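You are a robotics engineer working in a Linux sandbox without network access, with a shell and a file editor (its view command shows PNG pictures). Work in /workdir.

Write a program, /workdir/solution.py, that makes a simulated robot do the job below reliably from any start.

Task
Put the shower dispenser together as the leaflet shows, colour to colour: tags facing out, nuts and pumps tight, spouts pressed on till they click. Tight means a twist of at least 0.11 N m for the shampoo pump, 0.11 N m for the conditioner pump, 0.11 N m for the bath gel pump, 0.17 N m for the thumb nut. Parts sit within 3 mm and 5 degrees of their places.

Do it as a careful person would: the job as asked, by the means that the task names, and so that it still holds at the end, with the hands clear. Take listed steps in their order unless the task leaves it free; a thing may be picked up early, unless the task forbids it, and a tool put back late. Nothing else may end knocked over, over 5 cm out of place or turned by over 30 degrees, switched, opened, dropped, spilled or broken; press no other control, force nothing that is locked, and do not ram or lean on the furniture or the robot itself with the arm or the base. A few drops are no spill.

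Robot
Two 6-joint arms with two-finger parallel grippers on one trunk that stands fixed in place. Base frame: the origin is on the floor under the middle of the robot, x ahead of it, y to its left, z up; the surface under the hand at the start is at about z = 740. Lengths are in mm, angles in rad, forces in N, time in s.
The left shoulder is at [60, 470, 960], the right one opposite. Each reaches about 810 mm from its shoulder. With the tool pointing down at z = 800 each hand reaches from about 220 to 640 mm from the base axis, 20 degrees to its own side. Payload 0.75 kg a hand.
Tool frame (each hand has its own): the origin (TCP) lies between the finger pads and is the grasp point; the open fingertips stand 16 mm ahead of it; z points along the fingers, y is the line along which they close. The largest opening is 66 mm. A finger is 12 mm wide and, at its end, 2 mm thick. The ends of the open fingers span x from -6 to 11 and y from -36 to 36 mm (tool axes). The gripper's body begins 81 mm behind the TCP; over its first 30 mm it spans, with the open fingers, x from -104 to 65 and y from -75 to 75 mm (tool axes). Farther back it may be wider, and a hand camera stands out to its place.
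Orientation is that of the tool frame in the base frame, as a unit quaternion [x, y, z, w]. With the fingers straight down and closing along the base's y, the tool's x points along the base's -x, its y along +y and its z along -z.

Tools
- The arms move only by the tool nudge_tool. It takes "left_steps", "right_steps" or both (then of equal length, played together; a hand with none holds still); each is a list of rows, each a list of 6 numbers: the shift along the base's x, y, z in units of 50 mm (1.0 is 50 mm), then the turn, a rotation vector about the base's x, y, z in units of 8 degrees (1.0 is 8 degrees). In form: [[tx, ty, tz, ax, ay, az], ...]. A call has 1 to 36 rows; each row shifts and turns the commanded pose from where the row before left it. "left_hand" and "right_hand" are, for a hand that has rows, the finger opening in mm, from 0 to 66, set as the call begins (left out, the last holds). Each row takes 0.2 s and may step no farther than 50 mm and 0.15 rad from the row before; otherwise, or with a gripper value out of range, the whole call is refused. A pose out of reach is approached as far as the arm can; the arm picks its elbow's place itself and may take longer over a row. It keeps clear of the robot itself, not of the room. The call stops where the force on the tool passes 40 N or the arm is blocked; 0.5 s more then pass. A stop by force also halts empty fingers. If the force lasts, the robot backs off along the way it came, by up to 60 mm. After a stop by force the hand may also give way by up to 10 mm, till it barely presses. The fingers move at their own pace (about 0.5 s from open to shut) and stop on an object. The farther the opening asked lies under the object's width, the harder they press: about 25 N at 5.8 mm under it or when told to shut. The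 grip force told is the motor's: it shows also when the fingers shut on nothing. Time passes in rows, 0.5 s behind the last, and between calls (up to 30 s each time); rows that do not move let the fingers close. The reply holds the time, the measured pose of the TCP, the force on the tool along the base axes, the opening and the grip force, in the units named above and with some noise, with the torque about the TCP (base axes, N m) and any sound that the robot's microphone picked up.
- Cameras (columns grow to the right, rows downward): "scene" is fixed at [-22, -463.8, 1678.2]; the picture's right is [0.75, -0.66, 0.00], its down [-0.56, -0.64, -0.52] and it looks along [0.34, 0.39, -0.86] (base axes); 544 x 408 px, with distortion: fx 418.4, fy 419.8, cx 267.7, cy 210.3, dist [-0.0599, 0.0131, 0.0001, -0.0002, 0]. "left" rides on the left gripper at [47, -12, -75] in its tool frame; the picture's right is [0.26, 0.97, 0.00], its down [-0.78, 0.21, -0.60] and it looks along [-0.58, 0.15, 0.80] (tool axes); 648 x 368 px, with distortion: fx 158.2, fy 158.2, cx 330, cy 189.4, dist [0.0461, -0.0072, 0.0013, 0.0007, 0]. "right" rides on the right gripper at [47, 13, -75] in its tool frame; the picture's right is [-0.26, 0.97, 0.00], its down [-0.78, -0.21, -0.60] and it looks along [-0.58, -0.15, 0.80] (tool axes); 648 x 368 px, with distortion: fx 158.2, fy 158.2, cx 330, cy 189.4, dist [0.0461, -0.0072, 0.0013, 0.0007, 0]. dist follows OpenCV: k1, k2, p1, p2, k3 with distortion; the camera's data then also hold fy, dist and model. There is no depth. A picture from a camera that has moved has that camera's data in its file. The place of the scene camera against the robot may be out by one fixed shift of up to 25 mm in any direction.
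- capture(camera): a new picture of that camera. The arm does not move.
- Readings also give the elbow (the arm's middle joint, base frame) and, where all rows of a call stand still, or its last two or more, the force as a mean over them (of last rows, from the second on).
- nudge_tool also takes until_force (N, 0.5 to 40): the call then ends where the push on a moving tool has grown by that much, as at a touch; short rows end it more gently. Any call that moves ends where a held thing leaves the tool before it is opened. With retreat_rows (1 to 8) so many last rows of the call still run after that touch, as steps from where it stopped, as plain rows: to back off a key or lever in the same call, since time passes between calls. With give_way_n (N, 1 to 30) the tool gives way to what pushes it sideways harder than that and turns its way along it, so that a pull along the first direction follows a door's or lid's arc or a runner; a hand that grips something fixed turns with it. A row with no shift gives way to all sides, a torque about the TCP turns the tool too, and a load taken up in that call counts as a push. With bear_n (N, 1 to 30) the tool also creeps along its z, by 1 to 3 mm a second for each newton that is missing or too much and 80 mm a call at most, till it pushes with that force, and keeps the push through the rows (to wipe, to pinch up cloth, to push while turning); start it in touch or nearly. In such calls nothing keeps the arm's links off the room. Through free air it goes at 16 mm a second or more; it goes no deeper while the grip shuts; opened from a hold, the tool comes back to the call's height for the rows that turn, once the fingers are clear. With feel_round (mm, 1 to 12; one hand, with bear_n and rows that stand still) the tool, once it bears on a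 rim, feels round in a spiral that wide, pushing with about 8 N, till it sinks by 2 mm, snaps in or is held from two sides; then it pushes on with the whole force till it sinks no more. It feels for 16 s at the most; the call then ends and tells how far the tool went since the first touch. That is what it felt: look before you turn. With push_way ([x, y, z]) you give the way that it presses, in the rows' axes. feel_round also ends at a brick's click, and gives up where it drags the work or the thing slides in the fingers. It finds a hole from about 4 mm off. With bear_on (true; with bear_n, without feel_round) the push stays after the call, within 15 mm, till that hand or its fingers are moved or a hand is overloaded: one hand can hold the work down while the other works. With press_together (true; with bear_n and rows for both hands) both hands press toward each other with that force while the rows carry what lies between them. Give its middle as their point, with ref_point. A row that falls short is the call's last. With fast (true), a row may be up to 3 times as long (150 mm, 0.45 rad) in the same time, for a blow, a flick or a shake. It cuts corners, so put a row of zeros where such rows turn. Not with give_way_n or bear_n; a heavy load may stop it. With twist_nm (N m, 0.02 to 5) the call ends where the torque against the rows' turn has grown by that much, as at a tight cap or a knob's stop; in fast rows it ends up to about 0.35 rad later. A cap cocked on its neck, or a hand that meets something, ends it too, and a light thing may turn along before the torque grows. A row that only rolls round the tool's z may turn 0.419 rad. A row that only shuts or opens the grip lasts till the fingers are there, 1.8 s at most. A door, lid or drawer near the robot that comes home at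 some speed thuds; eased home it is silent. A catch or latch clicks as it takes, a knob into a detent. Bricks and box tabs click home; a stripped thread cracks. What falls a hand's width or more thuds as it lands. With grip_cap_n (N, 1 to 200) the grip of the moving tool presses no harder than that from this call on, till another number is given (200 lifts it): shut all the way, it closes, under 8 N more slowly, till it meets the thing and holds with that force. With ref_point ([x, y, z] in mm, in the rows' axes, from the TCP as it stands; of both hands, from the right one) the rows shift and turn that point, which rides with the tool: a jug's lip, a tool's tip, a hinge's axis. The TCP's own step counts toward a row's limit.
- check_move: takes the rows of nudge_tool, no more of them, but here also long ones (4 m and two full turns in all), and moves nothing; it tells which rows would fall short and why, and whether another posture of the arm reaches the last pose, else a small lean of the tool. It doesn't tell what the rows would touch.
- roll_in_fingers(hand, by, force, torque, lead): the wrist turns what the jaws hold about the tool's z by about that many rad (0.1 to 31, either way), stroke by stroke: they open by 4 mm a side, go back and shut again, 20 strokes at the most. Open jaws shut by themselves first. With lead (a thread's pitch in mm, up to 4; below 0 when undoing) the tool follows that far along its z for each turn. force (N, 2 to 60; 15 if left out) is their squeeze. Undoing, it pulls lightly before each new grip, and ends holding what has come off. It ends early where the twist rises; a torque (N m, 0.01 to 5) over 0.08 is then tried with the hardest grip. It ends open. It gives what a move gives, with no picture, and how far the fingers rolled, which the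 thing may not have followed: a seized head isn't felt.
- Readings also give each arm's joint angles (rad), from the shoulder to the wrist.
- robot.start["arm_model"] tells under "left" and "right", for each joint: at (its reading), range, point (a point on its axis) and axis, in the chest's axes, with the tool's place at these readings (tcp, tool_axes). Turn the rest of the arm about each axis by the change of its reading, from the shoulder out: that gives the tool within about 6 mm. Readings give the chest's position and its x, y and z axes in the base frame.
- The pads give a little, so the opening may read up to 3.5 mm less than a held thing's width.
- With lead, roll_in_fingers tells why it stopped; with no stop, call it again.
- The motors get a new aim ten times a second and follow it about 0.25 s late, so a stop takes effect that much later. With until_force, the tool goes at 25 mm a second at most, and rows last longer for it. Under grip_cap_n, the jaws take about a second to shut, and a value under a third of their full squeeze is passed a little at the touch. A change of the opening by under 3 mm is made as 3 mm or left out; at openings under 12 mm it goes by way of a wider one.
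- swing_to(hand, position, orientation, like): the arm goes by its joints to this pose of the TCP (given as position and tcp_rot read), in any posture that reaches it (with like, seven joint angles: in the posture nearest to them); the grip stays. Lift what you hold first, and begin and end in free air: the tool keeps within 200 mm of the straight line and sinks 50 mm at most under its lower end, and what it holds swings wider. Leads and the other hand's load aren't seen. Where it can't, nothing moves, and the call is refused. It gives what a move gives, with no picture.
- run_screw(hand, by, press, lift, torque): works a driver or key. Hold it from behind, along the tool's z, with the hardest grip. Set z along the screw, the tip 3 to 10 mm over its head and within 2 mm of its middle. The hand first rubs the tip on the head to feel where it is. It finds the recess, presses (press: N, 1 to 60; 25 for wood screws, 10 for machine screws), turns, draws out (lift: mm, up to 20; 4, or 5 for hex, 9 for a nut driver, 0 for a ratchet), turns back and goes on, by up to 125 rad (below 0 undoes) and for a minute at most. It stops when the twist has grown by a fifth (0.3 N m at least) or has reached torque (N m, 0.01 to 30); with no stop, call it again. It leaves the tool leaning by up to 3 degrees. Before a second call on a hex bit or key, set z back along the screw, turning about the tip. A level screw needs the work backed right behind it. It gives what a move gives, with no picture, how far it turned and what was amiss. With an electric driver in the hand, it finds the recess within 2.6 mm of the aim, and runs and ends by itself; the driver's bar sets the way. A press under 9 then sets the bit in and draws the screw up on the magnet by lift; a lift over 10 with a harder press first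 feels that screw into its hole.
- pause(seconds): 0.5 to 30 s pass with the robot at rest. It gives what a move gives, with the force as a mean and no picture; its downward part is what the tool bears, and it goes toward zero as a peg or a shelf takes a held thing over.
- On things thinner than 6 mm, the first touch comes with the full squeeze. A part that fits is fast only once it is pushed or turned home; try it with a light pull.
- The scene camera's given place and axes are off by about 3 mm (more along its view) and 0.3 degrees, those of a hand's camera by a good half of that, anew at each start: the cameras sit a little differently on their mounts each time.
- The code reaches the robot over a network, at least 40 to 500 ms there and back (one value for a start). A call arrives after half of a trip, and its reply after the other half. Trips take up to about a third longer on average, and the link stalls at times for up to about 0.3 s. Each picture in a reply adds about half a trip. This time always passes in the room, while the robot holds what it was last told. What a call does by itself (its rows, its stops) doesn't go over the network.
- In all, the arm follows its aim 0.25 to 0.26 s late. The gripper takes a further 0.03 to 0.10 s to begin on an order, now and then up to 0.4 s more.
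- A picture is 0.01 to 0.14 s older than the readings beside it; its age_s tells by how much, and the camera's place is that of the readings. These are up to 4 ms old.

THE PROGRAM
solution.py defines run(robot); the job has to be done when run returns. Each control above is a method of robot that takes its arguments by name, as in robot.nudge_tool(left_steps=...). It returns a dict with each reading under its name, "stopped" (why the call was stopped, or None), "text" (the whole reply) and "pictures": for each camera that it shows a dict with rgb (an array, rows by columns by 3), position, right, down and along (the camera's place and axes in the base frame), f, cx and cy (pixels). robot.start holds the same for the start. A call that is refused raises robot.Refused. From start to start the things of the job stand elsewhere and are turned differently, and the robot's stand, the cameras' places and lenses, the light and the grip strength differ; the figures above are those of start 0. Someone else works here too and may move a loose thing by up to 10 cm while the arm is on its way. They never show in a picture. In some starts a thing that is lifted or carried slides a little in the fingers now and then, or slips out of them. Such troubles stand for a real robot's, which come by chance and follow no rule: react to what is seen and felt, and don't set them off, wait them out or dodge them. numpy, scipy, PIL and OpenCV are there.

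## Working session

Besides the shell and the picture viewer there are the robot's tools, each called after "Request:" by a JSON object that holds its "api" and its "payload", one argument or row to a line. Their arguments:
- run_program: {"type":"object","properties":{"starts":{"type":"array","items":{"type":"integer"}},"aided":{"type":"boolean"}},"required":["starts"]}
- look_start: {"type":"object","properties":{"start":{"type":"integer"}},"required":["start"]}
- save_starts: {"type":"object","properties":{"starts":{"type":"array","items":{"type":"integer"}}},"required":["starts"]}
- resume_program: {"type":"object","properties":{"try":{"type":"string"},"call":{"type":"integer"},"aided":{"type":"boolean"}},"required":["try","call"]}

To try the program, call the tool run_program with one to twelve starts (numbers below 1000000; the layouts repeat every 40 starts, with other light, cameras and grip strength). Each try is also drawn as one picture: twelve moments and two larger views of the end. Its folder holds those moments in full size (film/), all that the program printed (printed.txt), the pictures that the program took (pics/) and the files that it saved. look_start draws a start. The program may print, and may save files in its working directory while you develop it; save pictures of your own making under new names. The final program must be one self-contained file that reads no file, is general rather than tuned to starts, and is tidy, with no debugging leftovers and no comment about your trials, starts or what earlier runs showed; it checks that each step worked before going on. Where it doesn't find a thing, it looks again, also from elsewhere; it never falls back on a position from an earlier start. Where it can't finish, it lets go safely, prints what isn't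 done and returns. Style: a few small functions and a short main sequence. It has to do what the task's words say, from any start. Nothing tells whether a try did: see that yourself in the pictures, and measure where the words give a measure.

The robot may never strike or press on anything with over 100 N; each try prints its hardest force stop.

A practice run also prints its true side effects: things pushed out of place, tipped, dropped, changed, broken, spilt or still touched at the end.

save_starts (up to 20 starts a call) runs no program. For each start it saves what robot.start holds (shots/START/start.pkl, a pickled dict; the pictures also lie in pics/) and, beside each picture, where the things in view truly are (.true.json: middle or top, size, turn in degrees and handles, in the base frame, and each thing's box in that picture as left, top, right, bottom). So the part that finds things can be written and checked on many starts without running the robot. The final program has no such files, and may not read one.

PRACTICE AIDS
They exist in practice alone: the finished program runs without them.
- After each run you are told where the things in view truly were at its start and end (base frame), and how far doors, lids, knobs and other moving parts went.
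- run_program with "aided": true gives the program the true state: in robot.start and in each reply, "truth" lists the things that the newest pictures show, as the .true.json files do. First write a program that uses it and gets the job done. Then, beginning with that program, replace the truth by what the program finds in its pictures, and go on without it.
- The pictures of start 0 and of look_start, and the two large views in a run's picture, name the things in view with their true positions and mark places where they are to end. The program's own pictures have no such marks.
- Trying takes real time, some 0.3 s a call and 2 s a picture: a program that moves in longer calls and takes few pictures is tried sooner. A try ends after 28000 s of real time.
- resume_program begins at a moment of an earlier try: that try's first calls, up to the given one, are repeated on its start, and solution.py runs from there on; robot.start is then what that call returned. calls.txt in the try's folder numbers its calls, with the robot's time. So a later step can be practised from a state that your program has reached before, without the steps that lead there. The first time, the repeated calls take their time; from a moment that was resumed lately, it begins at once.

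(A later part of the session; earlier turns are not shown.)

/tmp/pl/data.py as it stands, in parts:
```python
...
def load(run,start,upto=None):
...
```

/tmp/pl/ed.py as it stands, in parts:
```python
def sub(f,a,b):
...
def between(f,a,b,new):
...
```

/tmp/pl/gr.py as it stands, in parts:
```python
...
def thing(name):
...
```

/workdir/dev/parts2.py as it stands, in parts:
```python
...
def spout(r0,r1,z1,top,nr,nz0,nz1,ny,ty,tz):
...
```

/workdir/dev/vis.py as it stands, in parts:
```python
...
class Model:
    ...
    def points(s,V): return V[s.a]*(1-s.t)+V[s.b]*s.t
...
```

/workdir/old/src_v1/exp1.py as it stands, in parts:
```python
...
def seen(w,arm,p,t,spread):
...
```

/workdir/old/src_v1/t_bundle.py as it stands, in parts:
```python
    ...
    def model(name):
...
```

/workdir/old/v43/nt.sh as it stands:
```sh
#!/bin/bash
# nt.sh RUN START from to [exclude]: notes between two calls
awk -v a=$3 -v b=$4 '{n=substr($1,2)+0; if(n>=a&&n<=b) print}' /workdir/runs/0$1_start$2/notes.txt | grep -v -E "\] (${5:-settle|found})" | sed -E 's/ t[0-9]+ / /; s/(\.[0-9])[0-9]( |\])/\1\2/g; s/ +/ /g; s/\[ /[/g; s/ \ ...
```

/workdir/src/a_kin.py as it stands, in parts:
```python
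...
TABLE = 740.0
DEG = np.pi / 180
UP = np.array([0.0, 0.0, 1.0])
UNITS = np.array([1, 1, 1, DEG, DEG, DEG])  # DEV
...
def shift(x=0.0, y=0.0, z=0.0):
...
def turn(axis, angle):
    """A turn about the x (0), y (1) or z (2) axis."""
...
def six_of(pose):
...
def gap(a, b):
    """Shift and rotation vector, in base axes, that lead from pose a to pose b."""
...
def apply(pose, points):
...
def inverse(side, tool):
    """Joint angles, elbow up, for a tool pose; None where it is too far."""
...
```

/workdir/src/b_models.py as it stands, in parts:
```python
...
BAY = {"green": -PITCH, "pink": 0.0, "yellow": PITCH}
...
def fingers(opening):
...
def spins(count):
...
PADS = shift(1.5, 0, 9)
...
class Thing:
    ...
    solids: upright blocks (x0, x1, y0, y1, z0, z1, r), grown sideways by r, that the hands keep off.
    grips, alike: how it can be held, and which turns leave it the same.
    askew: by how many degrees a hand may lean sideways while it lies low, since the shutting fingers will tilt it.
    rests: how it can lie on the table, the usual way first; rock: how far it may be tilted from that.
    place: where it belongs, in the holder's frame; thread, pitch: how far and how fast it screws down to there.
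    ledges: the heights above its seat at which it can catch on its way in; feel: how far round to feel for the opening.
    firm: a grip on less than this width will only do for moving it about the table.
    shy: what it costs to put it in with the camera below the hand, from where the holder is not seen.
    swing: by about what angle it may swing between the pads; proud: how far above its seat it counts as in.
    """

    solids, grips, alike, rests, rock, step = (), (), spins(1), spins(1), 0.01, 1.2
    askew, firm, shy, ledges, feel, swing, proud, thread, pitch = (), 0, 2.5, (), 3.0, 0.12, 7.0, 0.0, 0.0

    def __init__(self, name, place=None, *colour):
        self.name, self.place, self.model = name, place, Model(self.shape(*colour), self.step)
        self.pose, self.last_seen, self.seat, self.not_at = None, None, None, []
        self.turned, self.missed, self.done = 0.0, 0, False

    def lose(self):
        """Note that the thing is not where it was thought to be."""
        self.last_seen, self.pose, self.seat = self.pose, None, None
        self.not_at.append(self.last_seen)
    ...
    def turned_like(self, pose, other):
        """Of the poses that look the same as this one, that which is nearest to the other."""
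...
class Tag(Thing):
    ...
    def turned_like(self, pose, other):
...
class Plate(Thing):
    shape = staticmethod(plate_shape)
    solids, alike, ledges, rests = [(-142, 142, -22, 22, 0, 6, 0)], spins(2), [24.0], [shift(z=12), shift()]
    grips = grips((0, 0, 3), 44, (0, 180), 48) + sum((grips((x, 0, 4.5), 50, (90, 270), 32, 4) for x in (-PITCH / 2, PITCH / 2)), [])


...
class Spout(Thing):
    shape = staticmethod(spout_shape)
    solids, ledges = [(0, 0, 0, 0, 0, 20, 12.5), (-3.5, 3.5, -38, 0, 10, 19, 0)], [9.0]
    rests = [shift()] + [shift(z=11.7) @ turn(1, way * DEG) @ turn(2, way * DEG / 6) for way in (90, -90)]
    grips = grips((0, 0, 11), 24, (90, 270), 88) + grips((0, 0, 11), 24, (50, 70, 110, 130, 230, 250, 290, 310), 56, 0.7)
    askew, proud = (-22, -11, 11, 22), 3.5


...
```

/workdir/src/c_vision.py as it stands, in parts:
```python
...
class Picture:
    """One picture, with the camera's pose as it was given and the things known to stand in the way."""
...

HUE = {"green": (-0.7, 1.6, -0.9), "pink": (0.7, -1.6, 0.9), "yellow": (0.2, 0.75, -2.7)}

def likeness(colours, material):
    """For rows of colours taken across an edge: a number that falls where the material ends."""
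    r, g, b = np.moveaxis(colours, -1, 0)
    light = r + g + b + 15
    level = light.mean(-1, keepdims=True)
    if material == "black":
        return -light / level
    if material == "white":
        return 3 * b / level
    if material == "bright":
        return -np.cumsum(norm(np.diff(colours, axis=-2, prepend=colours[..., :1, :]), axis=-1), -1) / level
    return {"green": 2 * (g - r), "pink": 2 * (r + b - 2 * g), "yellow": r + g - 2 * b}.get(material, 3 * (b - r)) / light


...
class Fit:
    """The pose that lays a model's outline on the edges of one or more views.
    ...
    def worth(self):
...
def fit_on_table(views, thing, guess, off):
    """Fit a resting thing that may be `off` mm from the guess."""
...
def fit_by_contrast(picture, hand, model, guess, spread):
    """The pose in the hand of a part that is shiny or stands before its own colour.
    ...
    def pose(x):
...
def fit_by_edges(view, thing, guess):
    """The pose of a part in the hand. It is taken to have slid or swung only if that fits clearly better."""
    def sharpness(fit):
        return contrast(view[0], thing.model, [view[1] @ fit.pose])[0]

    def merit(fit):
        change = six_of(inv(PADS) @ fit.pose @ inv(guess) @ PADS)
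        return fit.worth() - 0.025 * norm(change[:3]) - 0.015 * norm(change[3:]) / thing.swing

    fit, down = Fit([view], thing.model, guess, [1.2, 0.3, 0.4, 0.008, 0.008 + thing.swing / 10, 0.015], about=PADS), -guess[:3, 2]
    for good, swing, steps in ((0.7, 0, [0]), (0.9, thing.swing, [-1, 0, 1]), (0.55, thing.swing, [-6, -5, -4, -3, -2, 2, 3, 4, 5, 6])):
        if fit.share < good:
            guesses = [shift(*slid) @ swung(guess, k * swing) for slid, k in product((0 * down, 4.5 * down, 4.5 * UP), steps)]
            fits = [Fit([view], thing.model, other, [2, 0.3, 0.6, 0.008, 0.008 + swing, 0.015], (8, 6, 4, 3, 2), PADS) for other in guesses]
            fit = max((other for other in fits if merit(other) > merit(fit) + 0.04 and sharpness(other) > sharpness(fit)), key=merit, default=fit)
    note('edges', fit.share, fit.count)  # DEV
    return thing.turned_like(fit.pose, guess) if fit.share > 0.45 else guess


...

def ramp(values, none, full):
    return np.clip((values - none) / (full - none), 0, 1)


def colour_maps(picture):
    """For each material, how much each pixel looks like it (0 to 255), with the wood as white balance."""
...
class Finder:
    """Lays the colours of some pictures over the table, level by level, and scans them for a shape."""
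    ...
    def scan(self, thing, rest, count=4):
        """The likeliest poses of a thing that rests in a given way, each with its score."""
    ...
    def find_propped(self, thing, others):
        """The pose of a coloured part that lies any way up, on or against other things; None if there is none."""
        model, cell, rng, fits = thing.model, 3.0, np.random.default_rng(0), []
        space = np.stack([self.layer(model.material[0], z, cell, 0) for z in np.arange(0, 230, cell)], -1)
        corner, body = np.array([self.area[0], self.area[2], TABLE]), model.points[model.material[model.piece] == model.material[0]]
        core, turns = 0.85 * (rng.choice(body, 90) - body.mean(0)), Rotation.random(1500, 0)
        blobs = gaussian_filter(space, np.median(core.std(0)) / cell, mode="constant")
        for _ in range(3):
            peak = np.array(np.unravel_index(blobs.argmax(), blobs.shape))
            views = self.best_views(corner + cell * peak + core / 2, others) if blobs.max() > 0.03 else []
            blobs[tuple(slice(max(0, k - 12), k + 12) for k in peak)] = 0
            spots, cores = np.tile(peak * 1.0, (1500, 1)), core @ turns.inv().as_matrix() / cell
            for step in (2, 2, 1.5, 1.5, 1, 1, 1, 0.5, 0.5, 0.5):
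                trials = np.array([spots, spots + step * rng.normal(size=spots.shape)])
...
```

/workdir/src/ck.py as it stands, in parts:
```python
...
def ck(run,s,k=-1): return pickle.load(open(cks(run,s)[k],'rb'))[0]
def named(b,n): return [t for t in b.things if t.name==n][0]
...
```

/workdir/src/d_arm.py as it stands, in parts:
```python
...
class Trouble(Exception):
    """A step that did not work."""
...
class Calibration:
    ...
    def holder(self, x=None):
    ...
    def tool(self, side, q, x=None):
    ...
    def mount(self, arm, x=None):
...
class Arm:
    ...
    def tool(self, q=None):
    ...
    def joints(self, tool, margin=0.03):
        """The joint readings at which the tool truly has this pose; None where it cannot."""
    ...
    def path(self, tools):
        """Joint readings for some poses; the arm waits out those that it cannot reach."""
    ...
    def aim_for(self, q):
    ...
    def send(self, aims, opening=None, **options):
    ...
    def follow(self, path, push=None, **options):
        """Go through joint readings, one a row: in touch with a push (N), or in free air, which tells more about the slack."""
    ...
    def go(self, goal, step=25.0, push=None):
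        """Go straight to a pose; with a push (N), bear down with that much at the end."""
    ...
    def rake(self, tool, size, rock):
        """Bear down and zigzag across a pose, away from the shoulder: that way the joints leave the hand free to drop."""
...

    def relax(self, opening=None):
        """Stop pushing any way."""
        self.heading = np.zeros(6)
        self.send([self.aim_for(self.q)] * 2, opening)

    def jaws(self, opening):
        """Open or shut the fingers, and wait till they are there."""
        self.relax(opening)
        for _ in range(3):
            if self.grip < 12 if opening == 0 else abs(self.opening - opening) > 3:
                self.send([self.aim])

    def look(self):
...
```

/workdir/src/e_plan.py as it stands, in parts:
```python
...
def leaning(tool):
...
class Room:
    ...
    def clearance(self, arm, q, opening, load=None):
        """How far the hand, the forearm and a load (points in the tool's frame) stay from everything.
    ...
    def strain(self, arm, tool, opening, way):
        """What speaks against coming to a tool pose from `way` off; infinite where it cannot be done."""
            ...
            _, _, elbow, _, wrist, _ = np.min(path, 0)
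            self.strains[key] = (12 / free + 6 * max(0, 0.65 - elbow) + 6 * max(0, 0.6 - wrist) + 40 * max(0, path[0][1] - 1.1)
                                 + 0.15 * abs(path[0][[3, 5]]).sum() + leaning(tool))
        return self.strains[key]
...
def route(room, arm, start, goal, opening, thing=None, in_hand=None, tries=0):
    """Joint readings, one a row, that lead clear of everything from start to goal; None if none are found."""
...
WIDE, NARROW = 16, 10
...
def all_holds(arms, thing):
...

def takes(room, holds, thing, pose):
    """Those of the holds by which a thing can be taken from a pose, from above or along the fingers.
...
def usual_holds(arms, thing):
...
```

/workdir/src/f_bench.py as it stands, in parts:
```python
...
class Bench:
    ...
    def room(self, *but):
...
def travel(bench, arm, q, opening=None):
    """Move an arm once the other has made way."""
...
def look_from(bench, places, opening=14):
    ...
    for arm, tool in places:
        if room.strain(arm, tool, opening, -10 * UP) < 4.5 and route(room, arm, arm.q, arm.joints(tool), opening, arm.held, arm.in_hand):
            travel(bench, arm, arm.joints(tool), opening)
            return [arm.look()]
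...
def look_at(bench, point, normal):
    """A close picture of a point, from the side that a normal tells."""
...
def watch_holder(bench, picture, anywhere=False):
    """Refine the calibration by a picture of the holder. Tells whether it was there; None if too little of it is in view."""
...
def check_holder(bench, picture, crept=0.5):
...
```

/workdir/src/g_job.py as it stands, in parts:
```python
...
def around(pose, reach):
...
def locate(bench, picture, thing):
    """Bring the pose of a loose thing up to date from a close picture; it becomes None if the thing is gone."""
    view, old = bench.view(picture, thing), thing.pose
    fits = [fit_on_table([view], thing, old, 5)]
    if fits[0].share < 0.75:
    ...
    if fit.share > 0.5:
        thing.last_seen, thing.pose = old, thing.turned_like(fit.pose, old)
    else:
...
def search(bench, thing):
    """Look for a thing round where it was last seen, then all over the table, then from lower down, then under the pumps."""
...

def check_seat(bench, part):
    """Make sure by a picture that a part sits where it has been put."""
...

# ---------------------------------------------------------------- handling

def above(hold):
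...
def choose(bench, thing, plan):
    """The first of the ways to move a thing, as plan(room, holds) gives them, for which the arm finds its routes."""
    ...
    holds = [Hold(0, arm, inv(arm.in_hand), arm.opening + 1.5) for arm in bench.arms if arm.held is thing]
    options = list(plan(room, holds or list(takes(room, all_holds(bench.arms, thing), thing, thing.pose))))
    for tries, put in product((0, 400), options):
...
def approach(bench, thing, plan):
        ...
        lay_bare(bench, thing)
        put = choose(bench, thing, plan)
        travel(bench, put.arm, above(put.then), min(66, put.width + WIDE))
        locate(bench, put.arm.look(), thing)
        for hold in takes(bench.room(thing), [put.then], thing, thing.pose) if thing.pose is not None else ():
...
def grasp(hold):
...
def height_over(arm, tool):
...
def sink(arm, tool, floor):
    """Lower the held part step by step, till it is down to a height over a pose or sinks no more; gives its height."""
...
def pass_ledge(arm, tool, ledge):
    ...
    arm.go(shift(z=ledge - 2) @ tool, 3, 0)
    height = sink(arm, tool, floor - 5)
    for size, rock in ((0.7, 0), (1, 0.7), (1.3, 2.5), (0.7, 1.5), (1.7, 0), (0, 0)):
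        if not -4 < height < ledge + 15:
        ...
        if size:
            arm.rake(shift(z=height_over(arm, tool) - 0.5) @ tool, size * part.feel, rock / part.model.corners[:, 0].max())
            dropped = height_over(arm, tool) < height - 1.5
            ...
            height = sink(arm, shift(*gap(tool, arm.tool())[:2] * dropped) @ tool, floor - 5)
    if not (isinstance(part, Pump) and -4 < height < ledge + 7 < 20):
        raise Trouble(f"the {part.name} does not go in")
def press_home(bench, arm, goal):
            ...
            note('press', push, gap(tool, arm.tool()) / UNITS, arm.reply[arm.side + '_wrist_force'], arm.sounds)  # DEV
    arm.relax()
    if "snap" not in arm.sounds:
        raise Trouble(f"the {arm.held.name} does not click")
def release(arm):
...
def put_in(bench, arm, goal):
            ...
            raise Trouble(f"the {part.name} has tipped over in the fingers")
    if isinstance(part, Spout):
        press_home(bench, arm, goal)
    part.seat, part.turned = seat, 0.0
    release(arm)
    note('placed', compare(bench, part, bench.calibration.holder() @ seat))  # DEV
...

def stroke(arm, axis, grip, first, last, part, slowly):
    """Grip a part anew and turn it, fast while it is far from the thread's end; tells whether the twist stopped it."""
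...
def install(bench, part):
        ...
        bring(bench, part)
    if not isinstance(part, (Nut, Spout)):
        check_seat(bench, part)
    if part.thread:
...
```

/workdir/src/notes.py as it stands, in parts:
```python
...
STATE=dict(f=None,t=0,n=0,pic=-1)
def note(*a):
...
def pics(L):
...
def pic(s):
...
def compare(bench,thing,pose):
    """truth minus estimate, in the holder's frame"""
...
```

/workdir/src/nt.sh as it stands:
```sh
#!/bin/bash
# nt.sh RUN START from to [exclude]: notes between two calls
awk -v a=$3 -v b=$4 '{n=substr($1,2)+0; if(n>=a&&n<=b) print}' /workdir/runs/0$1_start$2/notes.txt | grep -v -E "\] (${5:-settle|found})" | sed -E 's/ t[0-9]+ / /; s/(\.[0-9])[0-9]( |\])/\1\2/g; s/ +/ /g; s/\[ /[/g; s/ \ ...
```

```bash
cd /workdir/src; ./nt.sh 46 110 129 150; ./nt.sh 46 112 128 200; grep -h -A3 "in hand .* tag" ../runs/04[56]*/notes.txt | grep hover | sed -E 's/.*TRUE \[//; s/\] yaw//; s/tilt//' | python3 -c "
import sys,numpy as np
v=np.array([[float(x) for x in l.split()] for l in sys.stdin if len(l.split())==5]);print(len(v),v.mean(0).round(1),v.std(0).round(1),np.percentile(abs(v),90,axis=0))"
```

```text
[129 p41] learn 0.8 607 before [-0.0 0.1 -0.1 -0.1 -0.0 0.0] holder [441.8 50.6 -117.2] chi 0
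[129 p41] seat shampoo tag 0.8 66 [0.1 -0.2 0.0 -0.0 0.0 0.5] TRUE [-0.2 0.1 0.] yaw 0 tilt 0
[129 p41] ===== bath gel tag real 264
[131 p42] locate bath gel tag 0.8 47 [2.3 -3.5 1.2 0.5 0.1 -3.1] TRUE [-0.2 -6.1 3.3] yaw -2 tilt 0
[131 p42] ink -1 0.37
[131 p42] chose bath gel tag left 4.2 50 [366.3 5.0 748.] 8.0 0
[133 p43] locate bath gel tag 0.6 35 [-5.2 4.0 -0.2 0.0 0.5 4.6] TRUE [1. 0.3 3.5] yaw -6 tilt 0
[137 p43] grasp 50 48.6 33.2 [0.5 0.3 0.2 -0.6 0. -0.2]
[139 p44] edges 0.4 42
[139 p44] in hand bath gel tag [-0. -0. 0. -0. -0. -0.]
[141 p45] edges 0.6 73
[141 p45] in hand bath gel tag [0.1 -0.0 -0.0 0.0 4.8 0.1]
[141 p45] learn 0.8 662 before [1.2 -0.6 0. -0.1 -0.0 -0.0] holder [442.1 50.7 -117.1] chi 2
[141 p45] hover TRUE [0. -1.2 4.] yaw -7 tilt 1
[148 p45] sink [0.2 0.2 10.0 -0.1 -0.0 0.2]
[149 p45] raked 0.7 [0.3 -1.5 9.5 0.1 0.4 0.1]
[150 p45] sink [-0.2 -1.4 9.5 -0.1 0.2 -0.0]
[128 p37] locate conditioner tag 0.7 39 [-0.1 1.2 0.0 -0.1 -0.2 -0.8] TRUE [-1.9 0.8 -1.1] yaw -0 tilt 0
[133 p37] grasp 5 3.5 32.9 [0.3 -0.3 -0.8 0.0 -0.0 -0.1]
[135 p38] edges 0.6 46
[135 p38] in hand conditioner tag [-0.7 0.2 -0.1 0.0 0.0 0.1]
[137 p39] edges 0.9 65
[137 p39] in hand conditioner tag [-0.3 0.0 -0.0 0.2 -0.0 -0.1]
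[137 p39] learn 0.9 497 before [0.9 0.2 -0.1 0.4 -0.0 -0.0] holder [382.5 -72.7 171.4] chi 2
[137 p39] hover TRUE [-1. 0.5 0.1] yaw -0 tilt 0
[144 p39] sink [2.3 -3.0 13.5 -0.7 -0.4 -0.1]
[145 p39] raked 0.7 [4.7 -4.4 13.4 -0.4 -0.4 -0.0]
[146 p39] sink [2.8 -2.4 13.5 -0.7 -0.4 -0.2]
[147 p39] raked 1 [6.6 -3.0 13.6 -0.2 -0.3 -0.1]
[148 p39] sink [4.2 -2.1 13.2 -0.3 -0.4 0.0]
[149 p39] raked 1.3 [4.7 -5.4 13.6 -0.6 -0.5 -0.3]
[150 p39] sink [3.6 -4.3 13.3 -1.0 -0.5 -0.1]
[151 p39] raked 0.7 [4.8 -3.9 13.5 -0.1 -0.3 -0.2]
[152 p39] sink [2.9 -2.5 13.5 -0.6 -0.3 -0.3]
[153 p39] raked 1.7 [6.4 -5.1 13.6 -0.0 -0.2 0.]
[154 p39] sink [3.7 -2.4 13.2 -0.4 -0.4 -0.1]
[154 p39] TROUBLE the conditioner tag does not go in
[155 p39] chose conditioner tag left 1.2 5.0 [389.5 -26.9 748.] 16.0 0
[157 p40] edges 1.0 69
[157 p40] in hand conditioner tag [-0.0 -0.0 -0.0 0.1 -0.0 0.0]
[157 p40] learn 0.9 512 before [-0.2 0.3 0.2 0.5 0.0 -0.0] holder [382.5 -72.7 171.4] chi 1
[157 p40] hover TRUE [-0.6 0.5 0.1] yaw -0 tilt 1
[164 p40] sink [1.4 -1.5 13.7 -0.2 -0.3 -0.0]
[165 p40] raked 0.7 [3.7 -4.3 13.6 -0.3 -0.2 0.0]
[166 p40] sink [3.4 -3.5 13.5 -0.4 -0.3 -0.1]
[167 p40] raked 1 [4.6 -3.9 13.6 -0.0 -0.3 -0.3]
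[168 p40] sink [2.9 -2.1 13.3 -0.5 -0.4 -0.0]
[169 p40] raked 1.3 [4.9 -4.3 13.6 -0.1 -0.1 -0.1]
[170 p40] sink [3.8 -2.9 13.3 -0.3 -0.4 -0.1]
[171 p40] raked 0.7 [5.7 -3.0 13.6 -0.1 -0.4 -0.2]
[172 p40] sink [4.9 -3.0 13.5 -0.3 -0.3 -0.0]
[173 p40] raked 1.7 [6.6 -6.7 13.8 -0.3 -0.3 -0.0]
[174 p40] sink [2.7 -2.5 13.3 -0.4 -0.3 -0.3]
[174 p40] TROUBLE the conditioner tag does not go in
[175 p40] chose conditioner tag left 4.2 5.0 [540. 350. 746.5] 16.0 0
[178 p40] set down [2.2 -0.2 1.2 -0. 0.1 -0.1]
[182 p41] locate conditioner tag 1.0 92 [1.3 -1.3 -0.0 -0.2 -0.1 0.6] TRUE [-2.1 -1.5 -1.2] yaw -1 tilt 0
[182 p41] ink -1 0.22
[182 p41] chose conditioner tag left 1.7 5 [389.4 -26.9 748.] 8.0 0
[184 p42] locate conditioner tag 0.6 56 [-0.5 1. -0.0 0.2 0.0 -0.4] TRUE [-2.7 -0.6 -1.2] yaw -1 tilt 0
[188 p42] grasp 5 3.5 33.1 [0.7 -0.0 -1.7 -0.0 0.3 0.1]
[190 p43] edges 0.8 61
[190 p43] in hand conditioner tag [1.2 0.1 -0.0 0.0 0.2 0.1]
[192 p44] edges 0.9 72
[192 p44] in hand conditioner tag [-0.1 -0.1 -0.0 0.2 -0.1 0.0]
[192 p44] learn 0.8 439 before [0.2 -0.3 -0.0 0.2 -0.0 -0.0] holder [382.6 -73.0 171.4] chi 1
[192 p44] hover TRUE [-0.6 0.5 -0.8] yaw 0 tilt 1
[199 p44] sink [-0.0 -1.9 14.2 -0.6 -0.1 0.0]
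[200 p44] raked 0.7 [1.2 -2.3 14.1 -0.3 -0.3 -0.2]
74 [-0.   0.3 -0.3 -2.6  0.7] [ 0.6  1.1  1.6 20.8  1.5] [0.97 1.   2.3  1.   1.  ]
```

```bash
cd /workdir/src; cat > t_rk.py <<'E'
import re,glob,sys,numpy as np
np.set_printoptions(precision=1,suppress=True,linewidth=200)
vec=lambda l:np.array([float(x) for x in l.split('[')[2].split(']')[0].split()])
N={}
for f in sorted(g for r in sys.argv[1:] for g in glob.glob(f'/workdir/runs/0{r}_start*/notes.txt')):
    seq=[]
    for l in open(f):
        if '] chose' in l:
            m=re.search(r'chose (.*) (left|right)',l);name=m[1].split()[-1];o=vec(l)[:2]-(60,470 if m[2]=='left' else -470);R=np.linalg.norm(o);o/=R
        if '] hover' in l: seq=[];hv=l.split('hover')[1].strip()[5:];n=l.split()[0]
        if '] sink' in l or '] raked' in l: v=vec(l);seq.append(('raked' in l,v[:2]@o,o[0]*v[1]-o[1]*v[0],v[2]))
        if ('] passed' in l or 'TROUBLE' in l) and seq:
            k=sum(s[0] for s in seq);N.setdefault(name,[]).append(k)
            if k>=3: print(f.split('/')[3][1:].replace('start',''),n,name,round(R),hv,'out',np.array([s[1] for s in seq if not s[0]]).round(),'side',np.array([s[2] for s in seq if not s[0]]).round(),'h',round(seq[0][3]),round(seq[-1][3]))
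            seq=[]
for k,v in N.items(): print(k,np.bincount(v))
E
python3 t_rk.py 45 46 | sed -E 's/\. / /g; s/\.\]/]/g; s/ +/ /g; s/\[ /[/g; s/-0([] ])/0\1/g'
```

```text
45_101 [229 plate 567 [1.3 -0.5 -0.2] yaw -180 tilt 1 out [2 1 1 0] side [0 0 1 0] h 25 0
45_102 [555 pump 574 [0.6 -10.4 -1 ] yaw 87 tilt 4 out [0 1 2 1 1 1] side [3 4 2 2 2 2] h 13 13
45_102 [587 pump 574 [0 -11.4 -0.4] yaw 74 tilt 4 out [-1 0 0 0] side [-1 -1 -1 3] h 99 80
45_102 [587 pump 574 [0 -11.4 -0.4] yaw 74 tilt 4 out [1 1 1 1 1 1] side [6 5 3 3 3 1] h 13 15
45_103 [89 tag 386 [0 6.2 -2.3] yaw 0 tilt 0 out [-22 -5 8 17 22 17] side [6 -12 -21 -33 -58 -10] h 22 358
45_105 [408 nut 673 [-0.3 1 -1.9] yaw -6 tilt 1 out [0 -2 1 0 1 0 -2] side [0 -1 -2 -1 -2 -2 -2] h 7 0
45_107 [611 pump 537 [1.3 2.4 -1.3] yaw 99 tilt 2 out [0 2 1 0] side [2 2 1 0] h 9 2
45_108 [608 spout 616 [0.7 1.2 4.5] yaw -2 tilt 2 out [0 -1 -1 -1] side [0 0 -3 1] h 6 -3
45_41 [309 nut 663 [-0.1 -0.6 -0.9] yaw -77 tilt 1 out [1 2 2 2 1 1 2] side [0 1 0 2 1 0 1] h 6 5
45_41 [759 spout 561 [0.7 1.5 1.1] yaw 0 tilt 2 out [1 -1 -1 1] side [0 0 1 1] h 9 0
45_93 [425 nut 618 [0.9 -0.6 -2.1] yaw -123 tilt 9 out [1 0 0 0 1 1 2] side [0 0 0 -1 1 1 2] h 5 3
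46_110 [141 tag 557 [0 -1.2 4 ] yaw -7 tilt 1 out [0 1 1 0 1] side [0 -1 -1 -2 -6] h 10 -4
46_110 [658 pump 572 [3.3 -3.2 -0.4] yaw 91 tilt 1 out [0 1 1 0] side [-1 -1 -3 -1] h 117 80
46_110 [658 pump 572 [3.3 -3.2 -0.4] yaw 91 tilt 1 out [3 2 3 3 2 2] side [-1 0 0 -1 -1 0] h 12 14
46_110 [840 spout 646 [-0.3 1.6 -1.7] yaw -8 tilt 7 out [1 1 1 0] side [0 0 2 0] h 10 2
46_111 [297 plate 551 [-0.4 -0.4 -0.6] yaw 179 tilt 0 out [0 0 1 0] side [0 0 1 0] h 22 1
46_111 [728 pump 543 [-1.4 -2.4 -3 ] yaw 75 tilt 1 out [-1 0 0 -1] side [-1 0 -1 0] h 11 3
46_111 [885 spout 542 [-0.8 -0.7 1.3] yaw 2 tilt 6 out [0 0 1 -1] side [0 1 0 1] h 10 2
46_112 [137 tag 596 [-1 0.5 0.1] yaw 0 tilt 0 out [4 4 4 6 4 4] side [0 1 2 1 1 2] h 14 13
46_112 [157 tag 596 [-0.6 0.5 0.1] yaw 0 tilt 1 out [2 5 3 5 5 4] side [0 1 1 2 2 1] h 14 13
46_112 [192 tag 596 [-0.6 0.5 -0.8] yaw 0 tilt 1 out [2 1 3 -1] side [-1 0 1 0] h 14 0
46_112 [314 refill 592 [-1.2 -0.5 -0.1] yaw 90 tilt 1 out [1 1 1 -1] side [1 2 -1 0] h 19 0
46_112 [820 spout 505 [1.1 3.1 2.7] yaw 0 tilt 4 out [0 0 0 1] side [0 0 0 0] h 7 -2
46_113 [716 spout 619 [-0.3 -5.4 0.6] yaw -1 tilt 6 out [2 2 -2 -2 0 -1] side [3 -1 1 1 1 2] h 9 9
46_113 [736 spout 618 [-1 -5.4 1.4] yaw 0 tilt 4 out [3 1 0 1 2 0] side [1 1 2 2 2 1] h 9 9
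46_114 [136 tag 676 [-0.3 0.7 2.2] yaw 0 tilt 2 out [0 0 0 0] side [-2 -1 -1 0] h 11 4
46_114 [171 tag 647 [0 0 -0.4] yaw -1 tilt 1 out [0 1 0 1 1 0] side [-2 -1 0 0 -3 -3] h 14 15
46_114 [257 refill 722 [0.7 -7.9 2.4] yaw -179 tilt 1 out [1 0 0 1 0 0] side [-1 0 3 3 3 3] h 21 16
46_118 [529 pump 595 [1.7 1.5 -3.1] yaw 88 tilt 1 out [0 1 2 -1] side [0 -1 -1 1] h 9 2
46_118 [593 pump 526 [-1.2 -1.6 -2.8] yaw 86 tilt 2 out [1 1 1 0] side [-1 0 2 0] h 10 2
46_142 [838 spout 571 [-0.1 0.6 0.8] yaw 1 tilt 3 out [2 1 2 0] side [-2 -2 0 0] h 8 0
46_147 [566 pump 565 [-1 2.5 -2.7] yaw 89 tilt 3 out [1 1 1 1 0] side [-1 -1 -1 0 0] h 9 2
46_147 [629 pump 541 [0 0.5 -2 ] yaw 94 tilt 1 out [1 1 1 1 0] side [1 1 0 0 0] h 9 1
tag [46 14 7 2 1 4]
refill [47 15 1 1 0 1]
plate [10 7 1 2]
nut [23 14 2 0 0 3]
pump [57 31 20 6 2 3]
spout [21 17 8 6 0 2]
```

```bash
cd /workdir/src; cat > e.py <<'E'
from ed import *
# stretch cost, looking
sub('e_plan.py','''            self.strains[key] = (12 / free + 6 * max(0, 0.65 - elbow) + 6 * max(0, 0.6 - wrist) + 40 * max(0, path[0][1] - 1.1)
                                 + 0.15 * abs(path[0][[3, 5]]).sum() + leaning(tool))''','''            stretch = np.maximum(0, [path[0][1] - 1.1, 0.95 - path[0][2], 0.75 - elbow, 0.6 - wrist]) @ [40, 5, 8, 6]
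            self.strains[key] = 12 / free + stretch + 0.15 * abs(path[0][[3, 5]]).sum() + leaning(tool)''')
sub('f_bench.py','''        if room.strain(arm, tool, opening, -10 * UP) < 4.5 and route(room, arm, arm.q, arm.joints(tool), opening, arm.held, arm.in_hand):
            travel(bench, arm, arm.joints(tool), opening)''','''        q = arm.joints(tool, [0.1, 0.1, 0.1, 0.1, 0.15, 0.1])
        if q is not None and room.clearance(arm, q, opening) > 15 and route(room, arm, arm.q, q, opening, arm.held, arm.in_hand):
            travel(bench, arm, q, opening)''')
# jaws
between('d_arm.py','    def relax(self','        for _ in range(3):\n            if self.grip','''    def relax(self, opening=None):
        """Stop pushing any way."""
        self.heading = np.zeros(6)
        self.send([self.aim_for(self.q)] * 2, opening)

    def jaws(self, opening):
        """Open or shut the fingers, and wait till they are there."""
        if opening:
            self.relax(opening)
        else:
            self.send([self.aim] * 2, 0)
''')
sub('g_job.py','''    arm.relax()
    if "snap" not in arm.sounds:''','''    arm.follow([arm.q], -3 * UP)
    if "snap" not in arm.sounds:''')
sub('b_models.py','askew, proud = (-22, -11, 11, 22), 3.5','askew, proud, shy = (-22, -11, 11, 22), 3.5, 8.0')
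# locate
between('g_job.py','    fits = [fit_on_table([view], thing, old, 5)]','        thing.last_seen, thing.pose = old','''    fit = fit_on_table([view], thing, old, 5)
    for gain, rest in [(0, shift(*-old[:2, 3], -TABLE) @ old)] + [(0.2, rest) for rest in thing.rests]:
        if fit.share < 0.75:
            found = Finder([picture], [inv(view[1])], around(old, 24)).scan(thing, rest, 3)
            fits = [fit_on_table([view], thing, pose, 5) for _, pose in found]
            fit = max((other for other in fits if other.worth() > fit.worth() + gain), key=Fit.worth, default=fit)
    note('locate', thing.name, fit.share, fit.count, gap(old, fit.pose) / UNITS, compare(bench, thing, fit.pose))  # DEV
    unmoved = thing.model.material[0] in BAY and norm(gap(old, fit.pose) * [1, 1, 1, 40, 40, 40]) < 3.5
    if fit.share > (0.25 if unmoved else 0.5):
''')
sub('c_vision.py','''    return {"green": 2 * (g - r), "pink": 2 * (r + b - 2 * g), "yellow": r + g - 2 * b}.get(material, 3 * (b - r)) / light''','''    if material == "pink":
        return 2 * (r + b - 2 * g) / light + 0.15 * ramp(r, 215, 250) * ramp(np.minimum(r, b) - g, 0, 6)
    return {"green": 2 * (g - r), "yellow": r + g - 2 * b}.get(material, 3 * (b - r)) / light''')
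sub('c_vision.py','''def ramp(values, none, full):
    return np.clip((values - none) / (full - none), 0, 1)


''','')
sub('c_vision.py','''HUE = {"green"''','''def ramp(values, none, full):
    return np.clip((values - none) / (full - none), 0, 1)


HUE = {"green"''')
sub('c_vision.py','''            fits = [Fit([view], thing.model, other, [2, 0.3, 0.6, 0.008, 0.008 + swing, 0.015], (8, 6, 4, 3, 2), PADS) for other in guesses]''','''            spread = [2, 0.3, 0.6, 0.008, 0.008 + swing, 0.015 + swing / 3]
            fits = [Fit([view], thing.model, other, spread, (8, 6, 4, 3, 2), PADS) for other in guesses]''')
# tried holds
sub('b_models.py','''    askew, firm, shy, ledges, feel, swing, proud, thread, pitch = (), 0, 2.5, (), 3.0, 0.12, 7.0, 0.0, 0.0
''','''    askew, firm, shy, ledges, feel, swing, proud, thread, pitch = (), 0, 2.5, (), 3.0, 0.12, 7.0, 0.0, 0.0
    faint, tried = 0.4, ()
''')
sub('b_models.py','''proud: how far above its seat it counts as in.
''','''proud: how far above its seat it counts as in.
    faint: the least share of its outline that shows when it sits right; tried: the holds chosen for it so far.
''')
sub('b_models.py','''    solids, alike, ledges, rests = [(-142, 142, -22, 22, 0, 6, 0)], spins(2), [24.0], [shift(z=12), shift()]''','''    solids, alike, ledges, rests, faint = [(-142, 142, -22, 22, 0, 6, 0)], spins(2), [24.0], [shift(z=12), shift()], 0.25''')
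sub('e_plan.py','''def takes(room''','''def fresh_holds(arms, thing):
    """All holds of a thing; those like one that has been chosen again and again cost more."""
    def repeats(hold):
        return sum(old.arm is hold.arm and norm((old.grip - hold.grip)[:3, :3]) < 0.5 for old in thing.tried)
    return [hold._replace(cost=hold.cost + 1.5 * max(0, repeats(hold) - 1)) for hold in all_holds(arms, thing)]


def takes(room''')
sub('g_job.py','list(takes(room, all_holds(bench.arms, thing), thing, thing.pose))))','list(takes(room, fresh_holds(bench.arms, thing), thing, thing.pose))))')
sub('g_job.py','''        put = choose(bench, thing, plan)
''','''        put = choose(bench, thing, plan)
        thing.tried += (put,)
''')
# seat check
between('g_job.py','def check_seat','# ---------------------------------------------------------------- handling','''def seat_shown(bench, picture, part):
    """How surely a picture shows a part where it has been put: 0, 1 or 2."""
    watch_holder(bench, picture)
    view, spread = bench.view(picture, part), np.array([1.5, 1.5, 1, 0.02, 0.02, 0.04]) * (1 + part.thread / 6)
    fit = max((Fit([view], part.model, shift(z=z) @ part.pose, spread) for z in {0, part.thread}), key=Fit.worth)
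    miss = six_of(inv(part.pose) @ part.turned_like(fit.pose, part.pose))
    note('seat', part.name, fit.share, fit.count, miss / UNITS, compare(bench, part, part.pose))  # DEV
    near = norm(miss[:3]) < 4.5 + 1.3 * part.thread and norm(miss[3:]) < (6 + part.thread) * DEG
    return near * sum(fit.share > part.faint + more for more in (0, 0.15))


def check_seat(bench, part):
    """Make sure by one clear picture or two faint ones that a part sits where it has been put."""
    point, back, sure = apply(part.pose, part.model.points[0]), bench.holder.pose[:3, 1], 0
    close = (picture for normal in (-back, UP, back) for picture in look_at(bench, point, normal))
    for picture in chain([arm.look() for arm in bench.arms if not arm.parked], close):
        sure += seat_shown(bench, picture, part)
        if sure > 1:
            return
    part.lose()
    raise Trouble(f"the {part.name} does not sit right")


def spout_angle(bench, spout):
    """By what angle a seated spout is turned from the front, as far as that can be seen."""
    for picture in look_at(bench, apply(spout.pose, spout.model.centre), UP):
        check_holder(bench, picture)
        goal = bench.calibration.holder() @ spout.place
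        return gap(goal, fit_by_contrast(picture, bench.view(picture)[1], spout.model, goal, [1.5, 1.5, 0.7, 0, 0.15]))[5]
    return 0.0


''')
sub('g_job.py','''    height = sink(arm, tool, floor - 5)
    for size''','''    height, drift = sink(arm, tool, floor - 5), np.zeros(2)
    for size''')
between('g_job.py','            arm.rake(shift(z=height_over','    if not (isinstance(part, Pump)','''            drift = np.clip(drift + gap(tool, arm.tool())[:2] / 2, -3.5, 3.5)
            arm.rake(shift(*-drift, height - 0.5) @ tool, size * part.feel, rock / part.model.corners[:, 0].max())
            dropped = height_over(arm, tool) < height - 1.5
            note('raked', size, gap(tool, arm.tool()) / UNITS)  # DEV
            height = sink(arm, shift(*gap(tool, arm.tool())[:2] if dropped else -drift) @ tool, floor - 5)
''')
sub('g_job.py','''def stroke(arm''','''def point_spout(bench, spout):
    """Turn a spout that has ended askew to the front. Against its pump's thread only the play of the refill may be used."""
    angle = spout_angle(bench, spout)
    note('spout angle', angle / DEG, compare(bench, spout, spout.pose))  # DEV
    holds = takes(bench.room(spout), usual_holds(bench.arms, spout), spout, spout.pose) if abs(angle) > 3 * DEG else ()
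    for hold in islice(holds, 1):
        arm = hold.arm
        travel(bench, arm, above(hold), hold.width + WIDE)
        grasp(hold)
        arm.hold(spout, inv(arm.tool()) @ spout.pose)
        arm.go(spout.pose @ turn(2, np.clip(-0.8 * angle, -7 * DEG, 3.5 * DEG)) @ inv(arm.in_hand), 5, 1)
        release(arm)
        note('spout angle', spout_angle(bench, spout) / DEG, compare(bench, spout, spout.pose))  # DEV


def stroke(arm''')
sub('g_job.py','''    if not isinstance(part, (Nut, Spout)):
        check_seat(bench, part)''','''    if isinstance(part, Spout):
        point_spout(bench, part)
    elif not isinstance(part, Nut):
        check_seat(bench, part)''')
E
python3 e.py; export OMP_NUM_THREADS=1; cat > t_lo.py <<'E'
from ck import *
from data import jq
class R: last={}
def picture(b,s):
    p=Picture(notes.pic(s));a=[a for a in b.arms if a.side==s['cam']][0];p.arm=a;p.q=inverse(a.side,p.given@inv(a.mount))
    p.screens=[(fingers(round(s['r'][a.side+'_gripper_width'])),inv(b.calibration.mount(a)))];b.robot=R;R.last={'truth':s['truth']};return p
if __name__=='__main__':
    b,H=pickle.load(open('/workdir/runs/046_start142/tk_703.pkl','rb'));notes.STATE['H']=H;P=notes.pics(notes.load(46,142));t=named(b,'conditioner spout');good=named(ck(46,142,0),t.name).pose
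    for i in(123,126,136,145,157):
        for old in(good,shift(*good[:3,3])@turn(2,1)@t.rests[1]):
            t.pose=old;locate(b,picture(b,P[i]),t)
E
python3 t_lo.py
```

```text
locate conditioner spout 0.36 35 [ 0.74 -1.75  0.02  0.01  0.01  1.36] TRUE [1.1 2.  0.8] yaw 0 tilt 0
locate conditioner spout 0.17 17 [   6.39    6.41   -0.01   -0.     -0.   -171.72] TRUE [ 3.4 -1.   2.5] yaw -74 tilt 0
locate conditioner spout 0.42 43 [ 0.37 -2.22  0.03  0.01  0.    0.37] TRUE [0.8 2.3 0.8] yaw 1 tilt 0
locate conditioner spout 0.44 44 [   0.76   -2.3   -10.96  -58.71 -108.28 -122.9 ] TRUE [0.7 1.9 0.1] yaw 1 tilt 0
locate conditioner spout 0.33 33 [ 0.48 -1.82 -0.16  0.01 -0.01  0.87] TRUE [1.1 2.2 1. ] yaw 1 tilt 0
locate conditioner spout 0.13 13 [   5.56    5.74    0.04   -0.01   -0.01 -166.93] TRUE [ 1.5 -0.5  2.4] yaw -78 tilt 0
locate conditioner spout 0.72 71 [ 0.5  -1.95  0.23 -0.02  0.01  0.7 ] TRUE [1.  2.2 0.6] yaw 1 tilt 0
locate conditioner spout 0.71 72 [   0.49   -2.3   -10.91  -58.43 -108.35 -122.72] TRUE [0.7 2.2 0. ] yaw 1 tilt 0
locate conditioner spout 0.76 72 [ 0.38 -2.81 -0.16 -0.01  0.02  0.56] TRUE [0.2 2.3 1. ] yaw 1 tilt 0
locate conditioner spout 0.64 55 [   0.59    8.74   -0.      0.01    0.01 -149.  ] TRUE [0.1 2.1 2.5] yaw -96 tilt 0
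```

```bash
cd /workdir && ls && ls src old && wc -l src/[a-h]_*.py && cat solution.py | head -50
```

```text
dev
old
pics
runs
shots
solution.py
src
start0
view
old:
solution_v44.py
src_v1
v36
v41
v42
v43
v45
v46

src:
__pycache__
a_kin.py
b_models.py
build.py
c_vision.py
cfg.json
ck.py
crop.py
d_arm.py
data.py
dev_wrapper.py
dry.py
e.py
e_plan.py
ed.py
exp.py
f_bench.py
fake.py
final.py
g_job.py
gr.py
gr2.py
hook1.py
hook2.py
hook3.py
ins.py
mid.py
mkfound.py
notes.py
nt.sh
par.sh
pp.py
py.py
raw.py
replay.py
show.py
slips.py
sm.py
stock.py
sy.py
t_cm.py
t_edge.py
t_gr.py
t_gr2.py
t_gr3.py
t_gr4.py
t_ink.py
t_ink2.py
t_k.py
t_k2.py
t_lag.py
t_lm.py
t_lo.py
t_nut.py
t_nw.py
t_plan.py
t_pr.py
t_pu.py
t_rk.py
t_scan.py
t_shape.py
t_sp.py
t_sp2.py
t_sp3.py
t_tag.py
t_top.py
tk.py
top.py
tp.sh
tpr.sh
tr.py
why.py
   141 src/a_kin.py
   290 src/b_models.py
   385 src/c_vision.py
   268 src/d_arm.py
   389 src/e_plan.py
   239 src/f_bench.py
   614 src/g_job.py
  2326 total
import sys; sys.path.insert(0,'/workdir/src')
import notes, traceback
def run(robot):
    import exp
    try: exp.run(notes.Logged(robot))
    except Exception: notes.note(traceback.format_exc())
```

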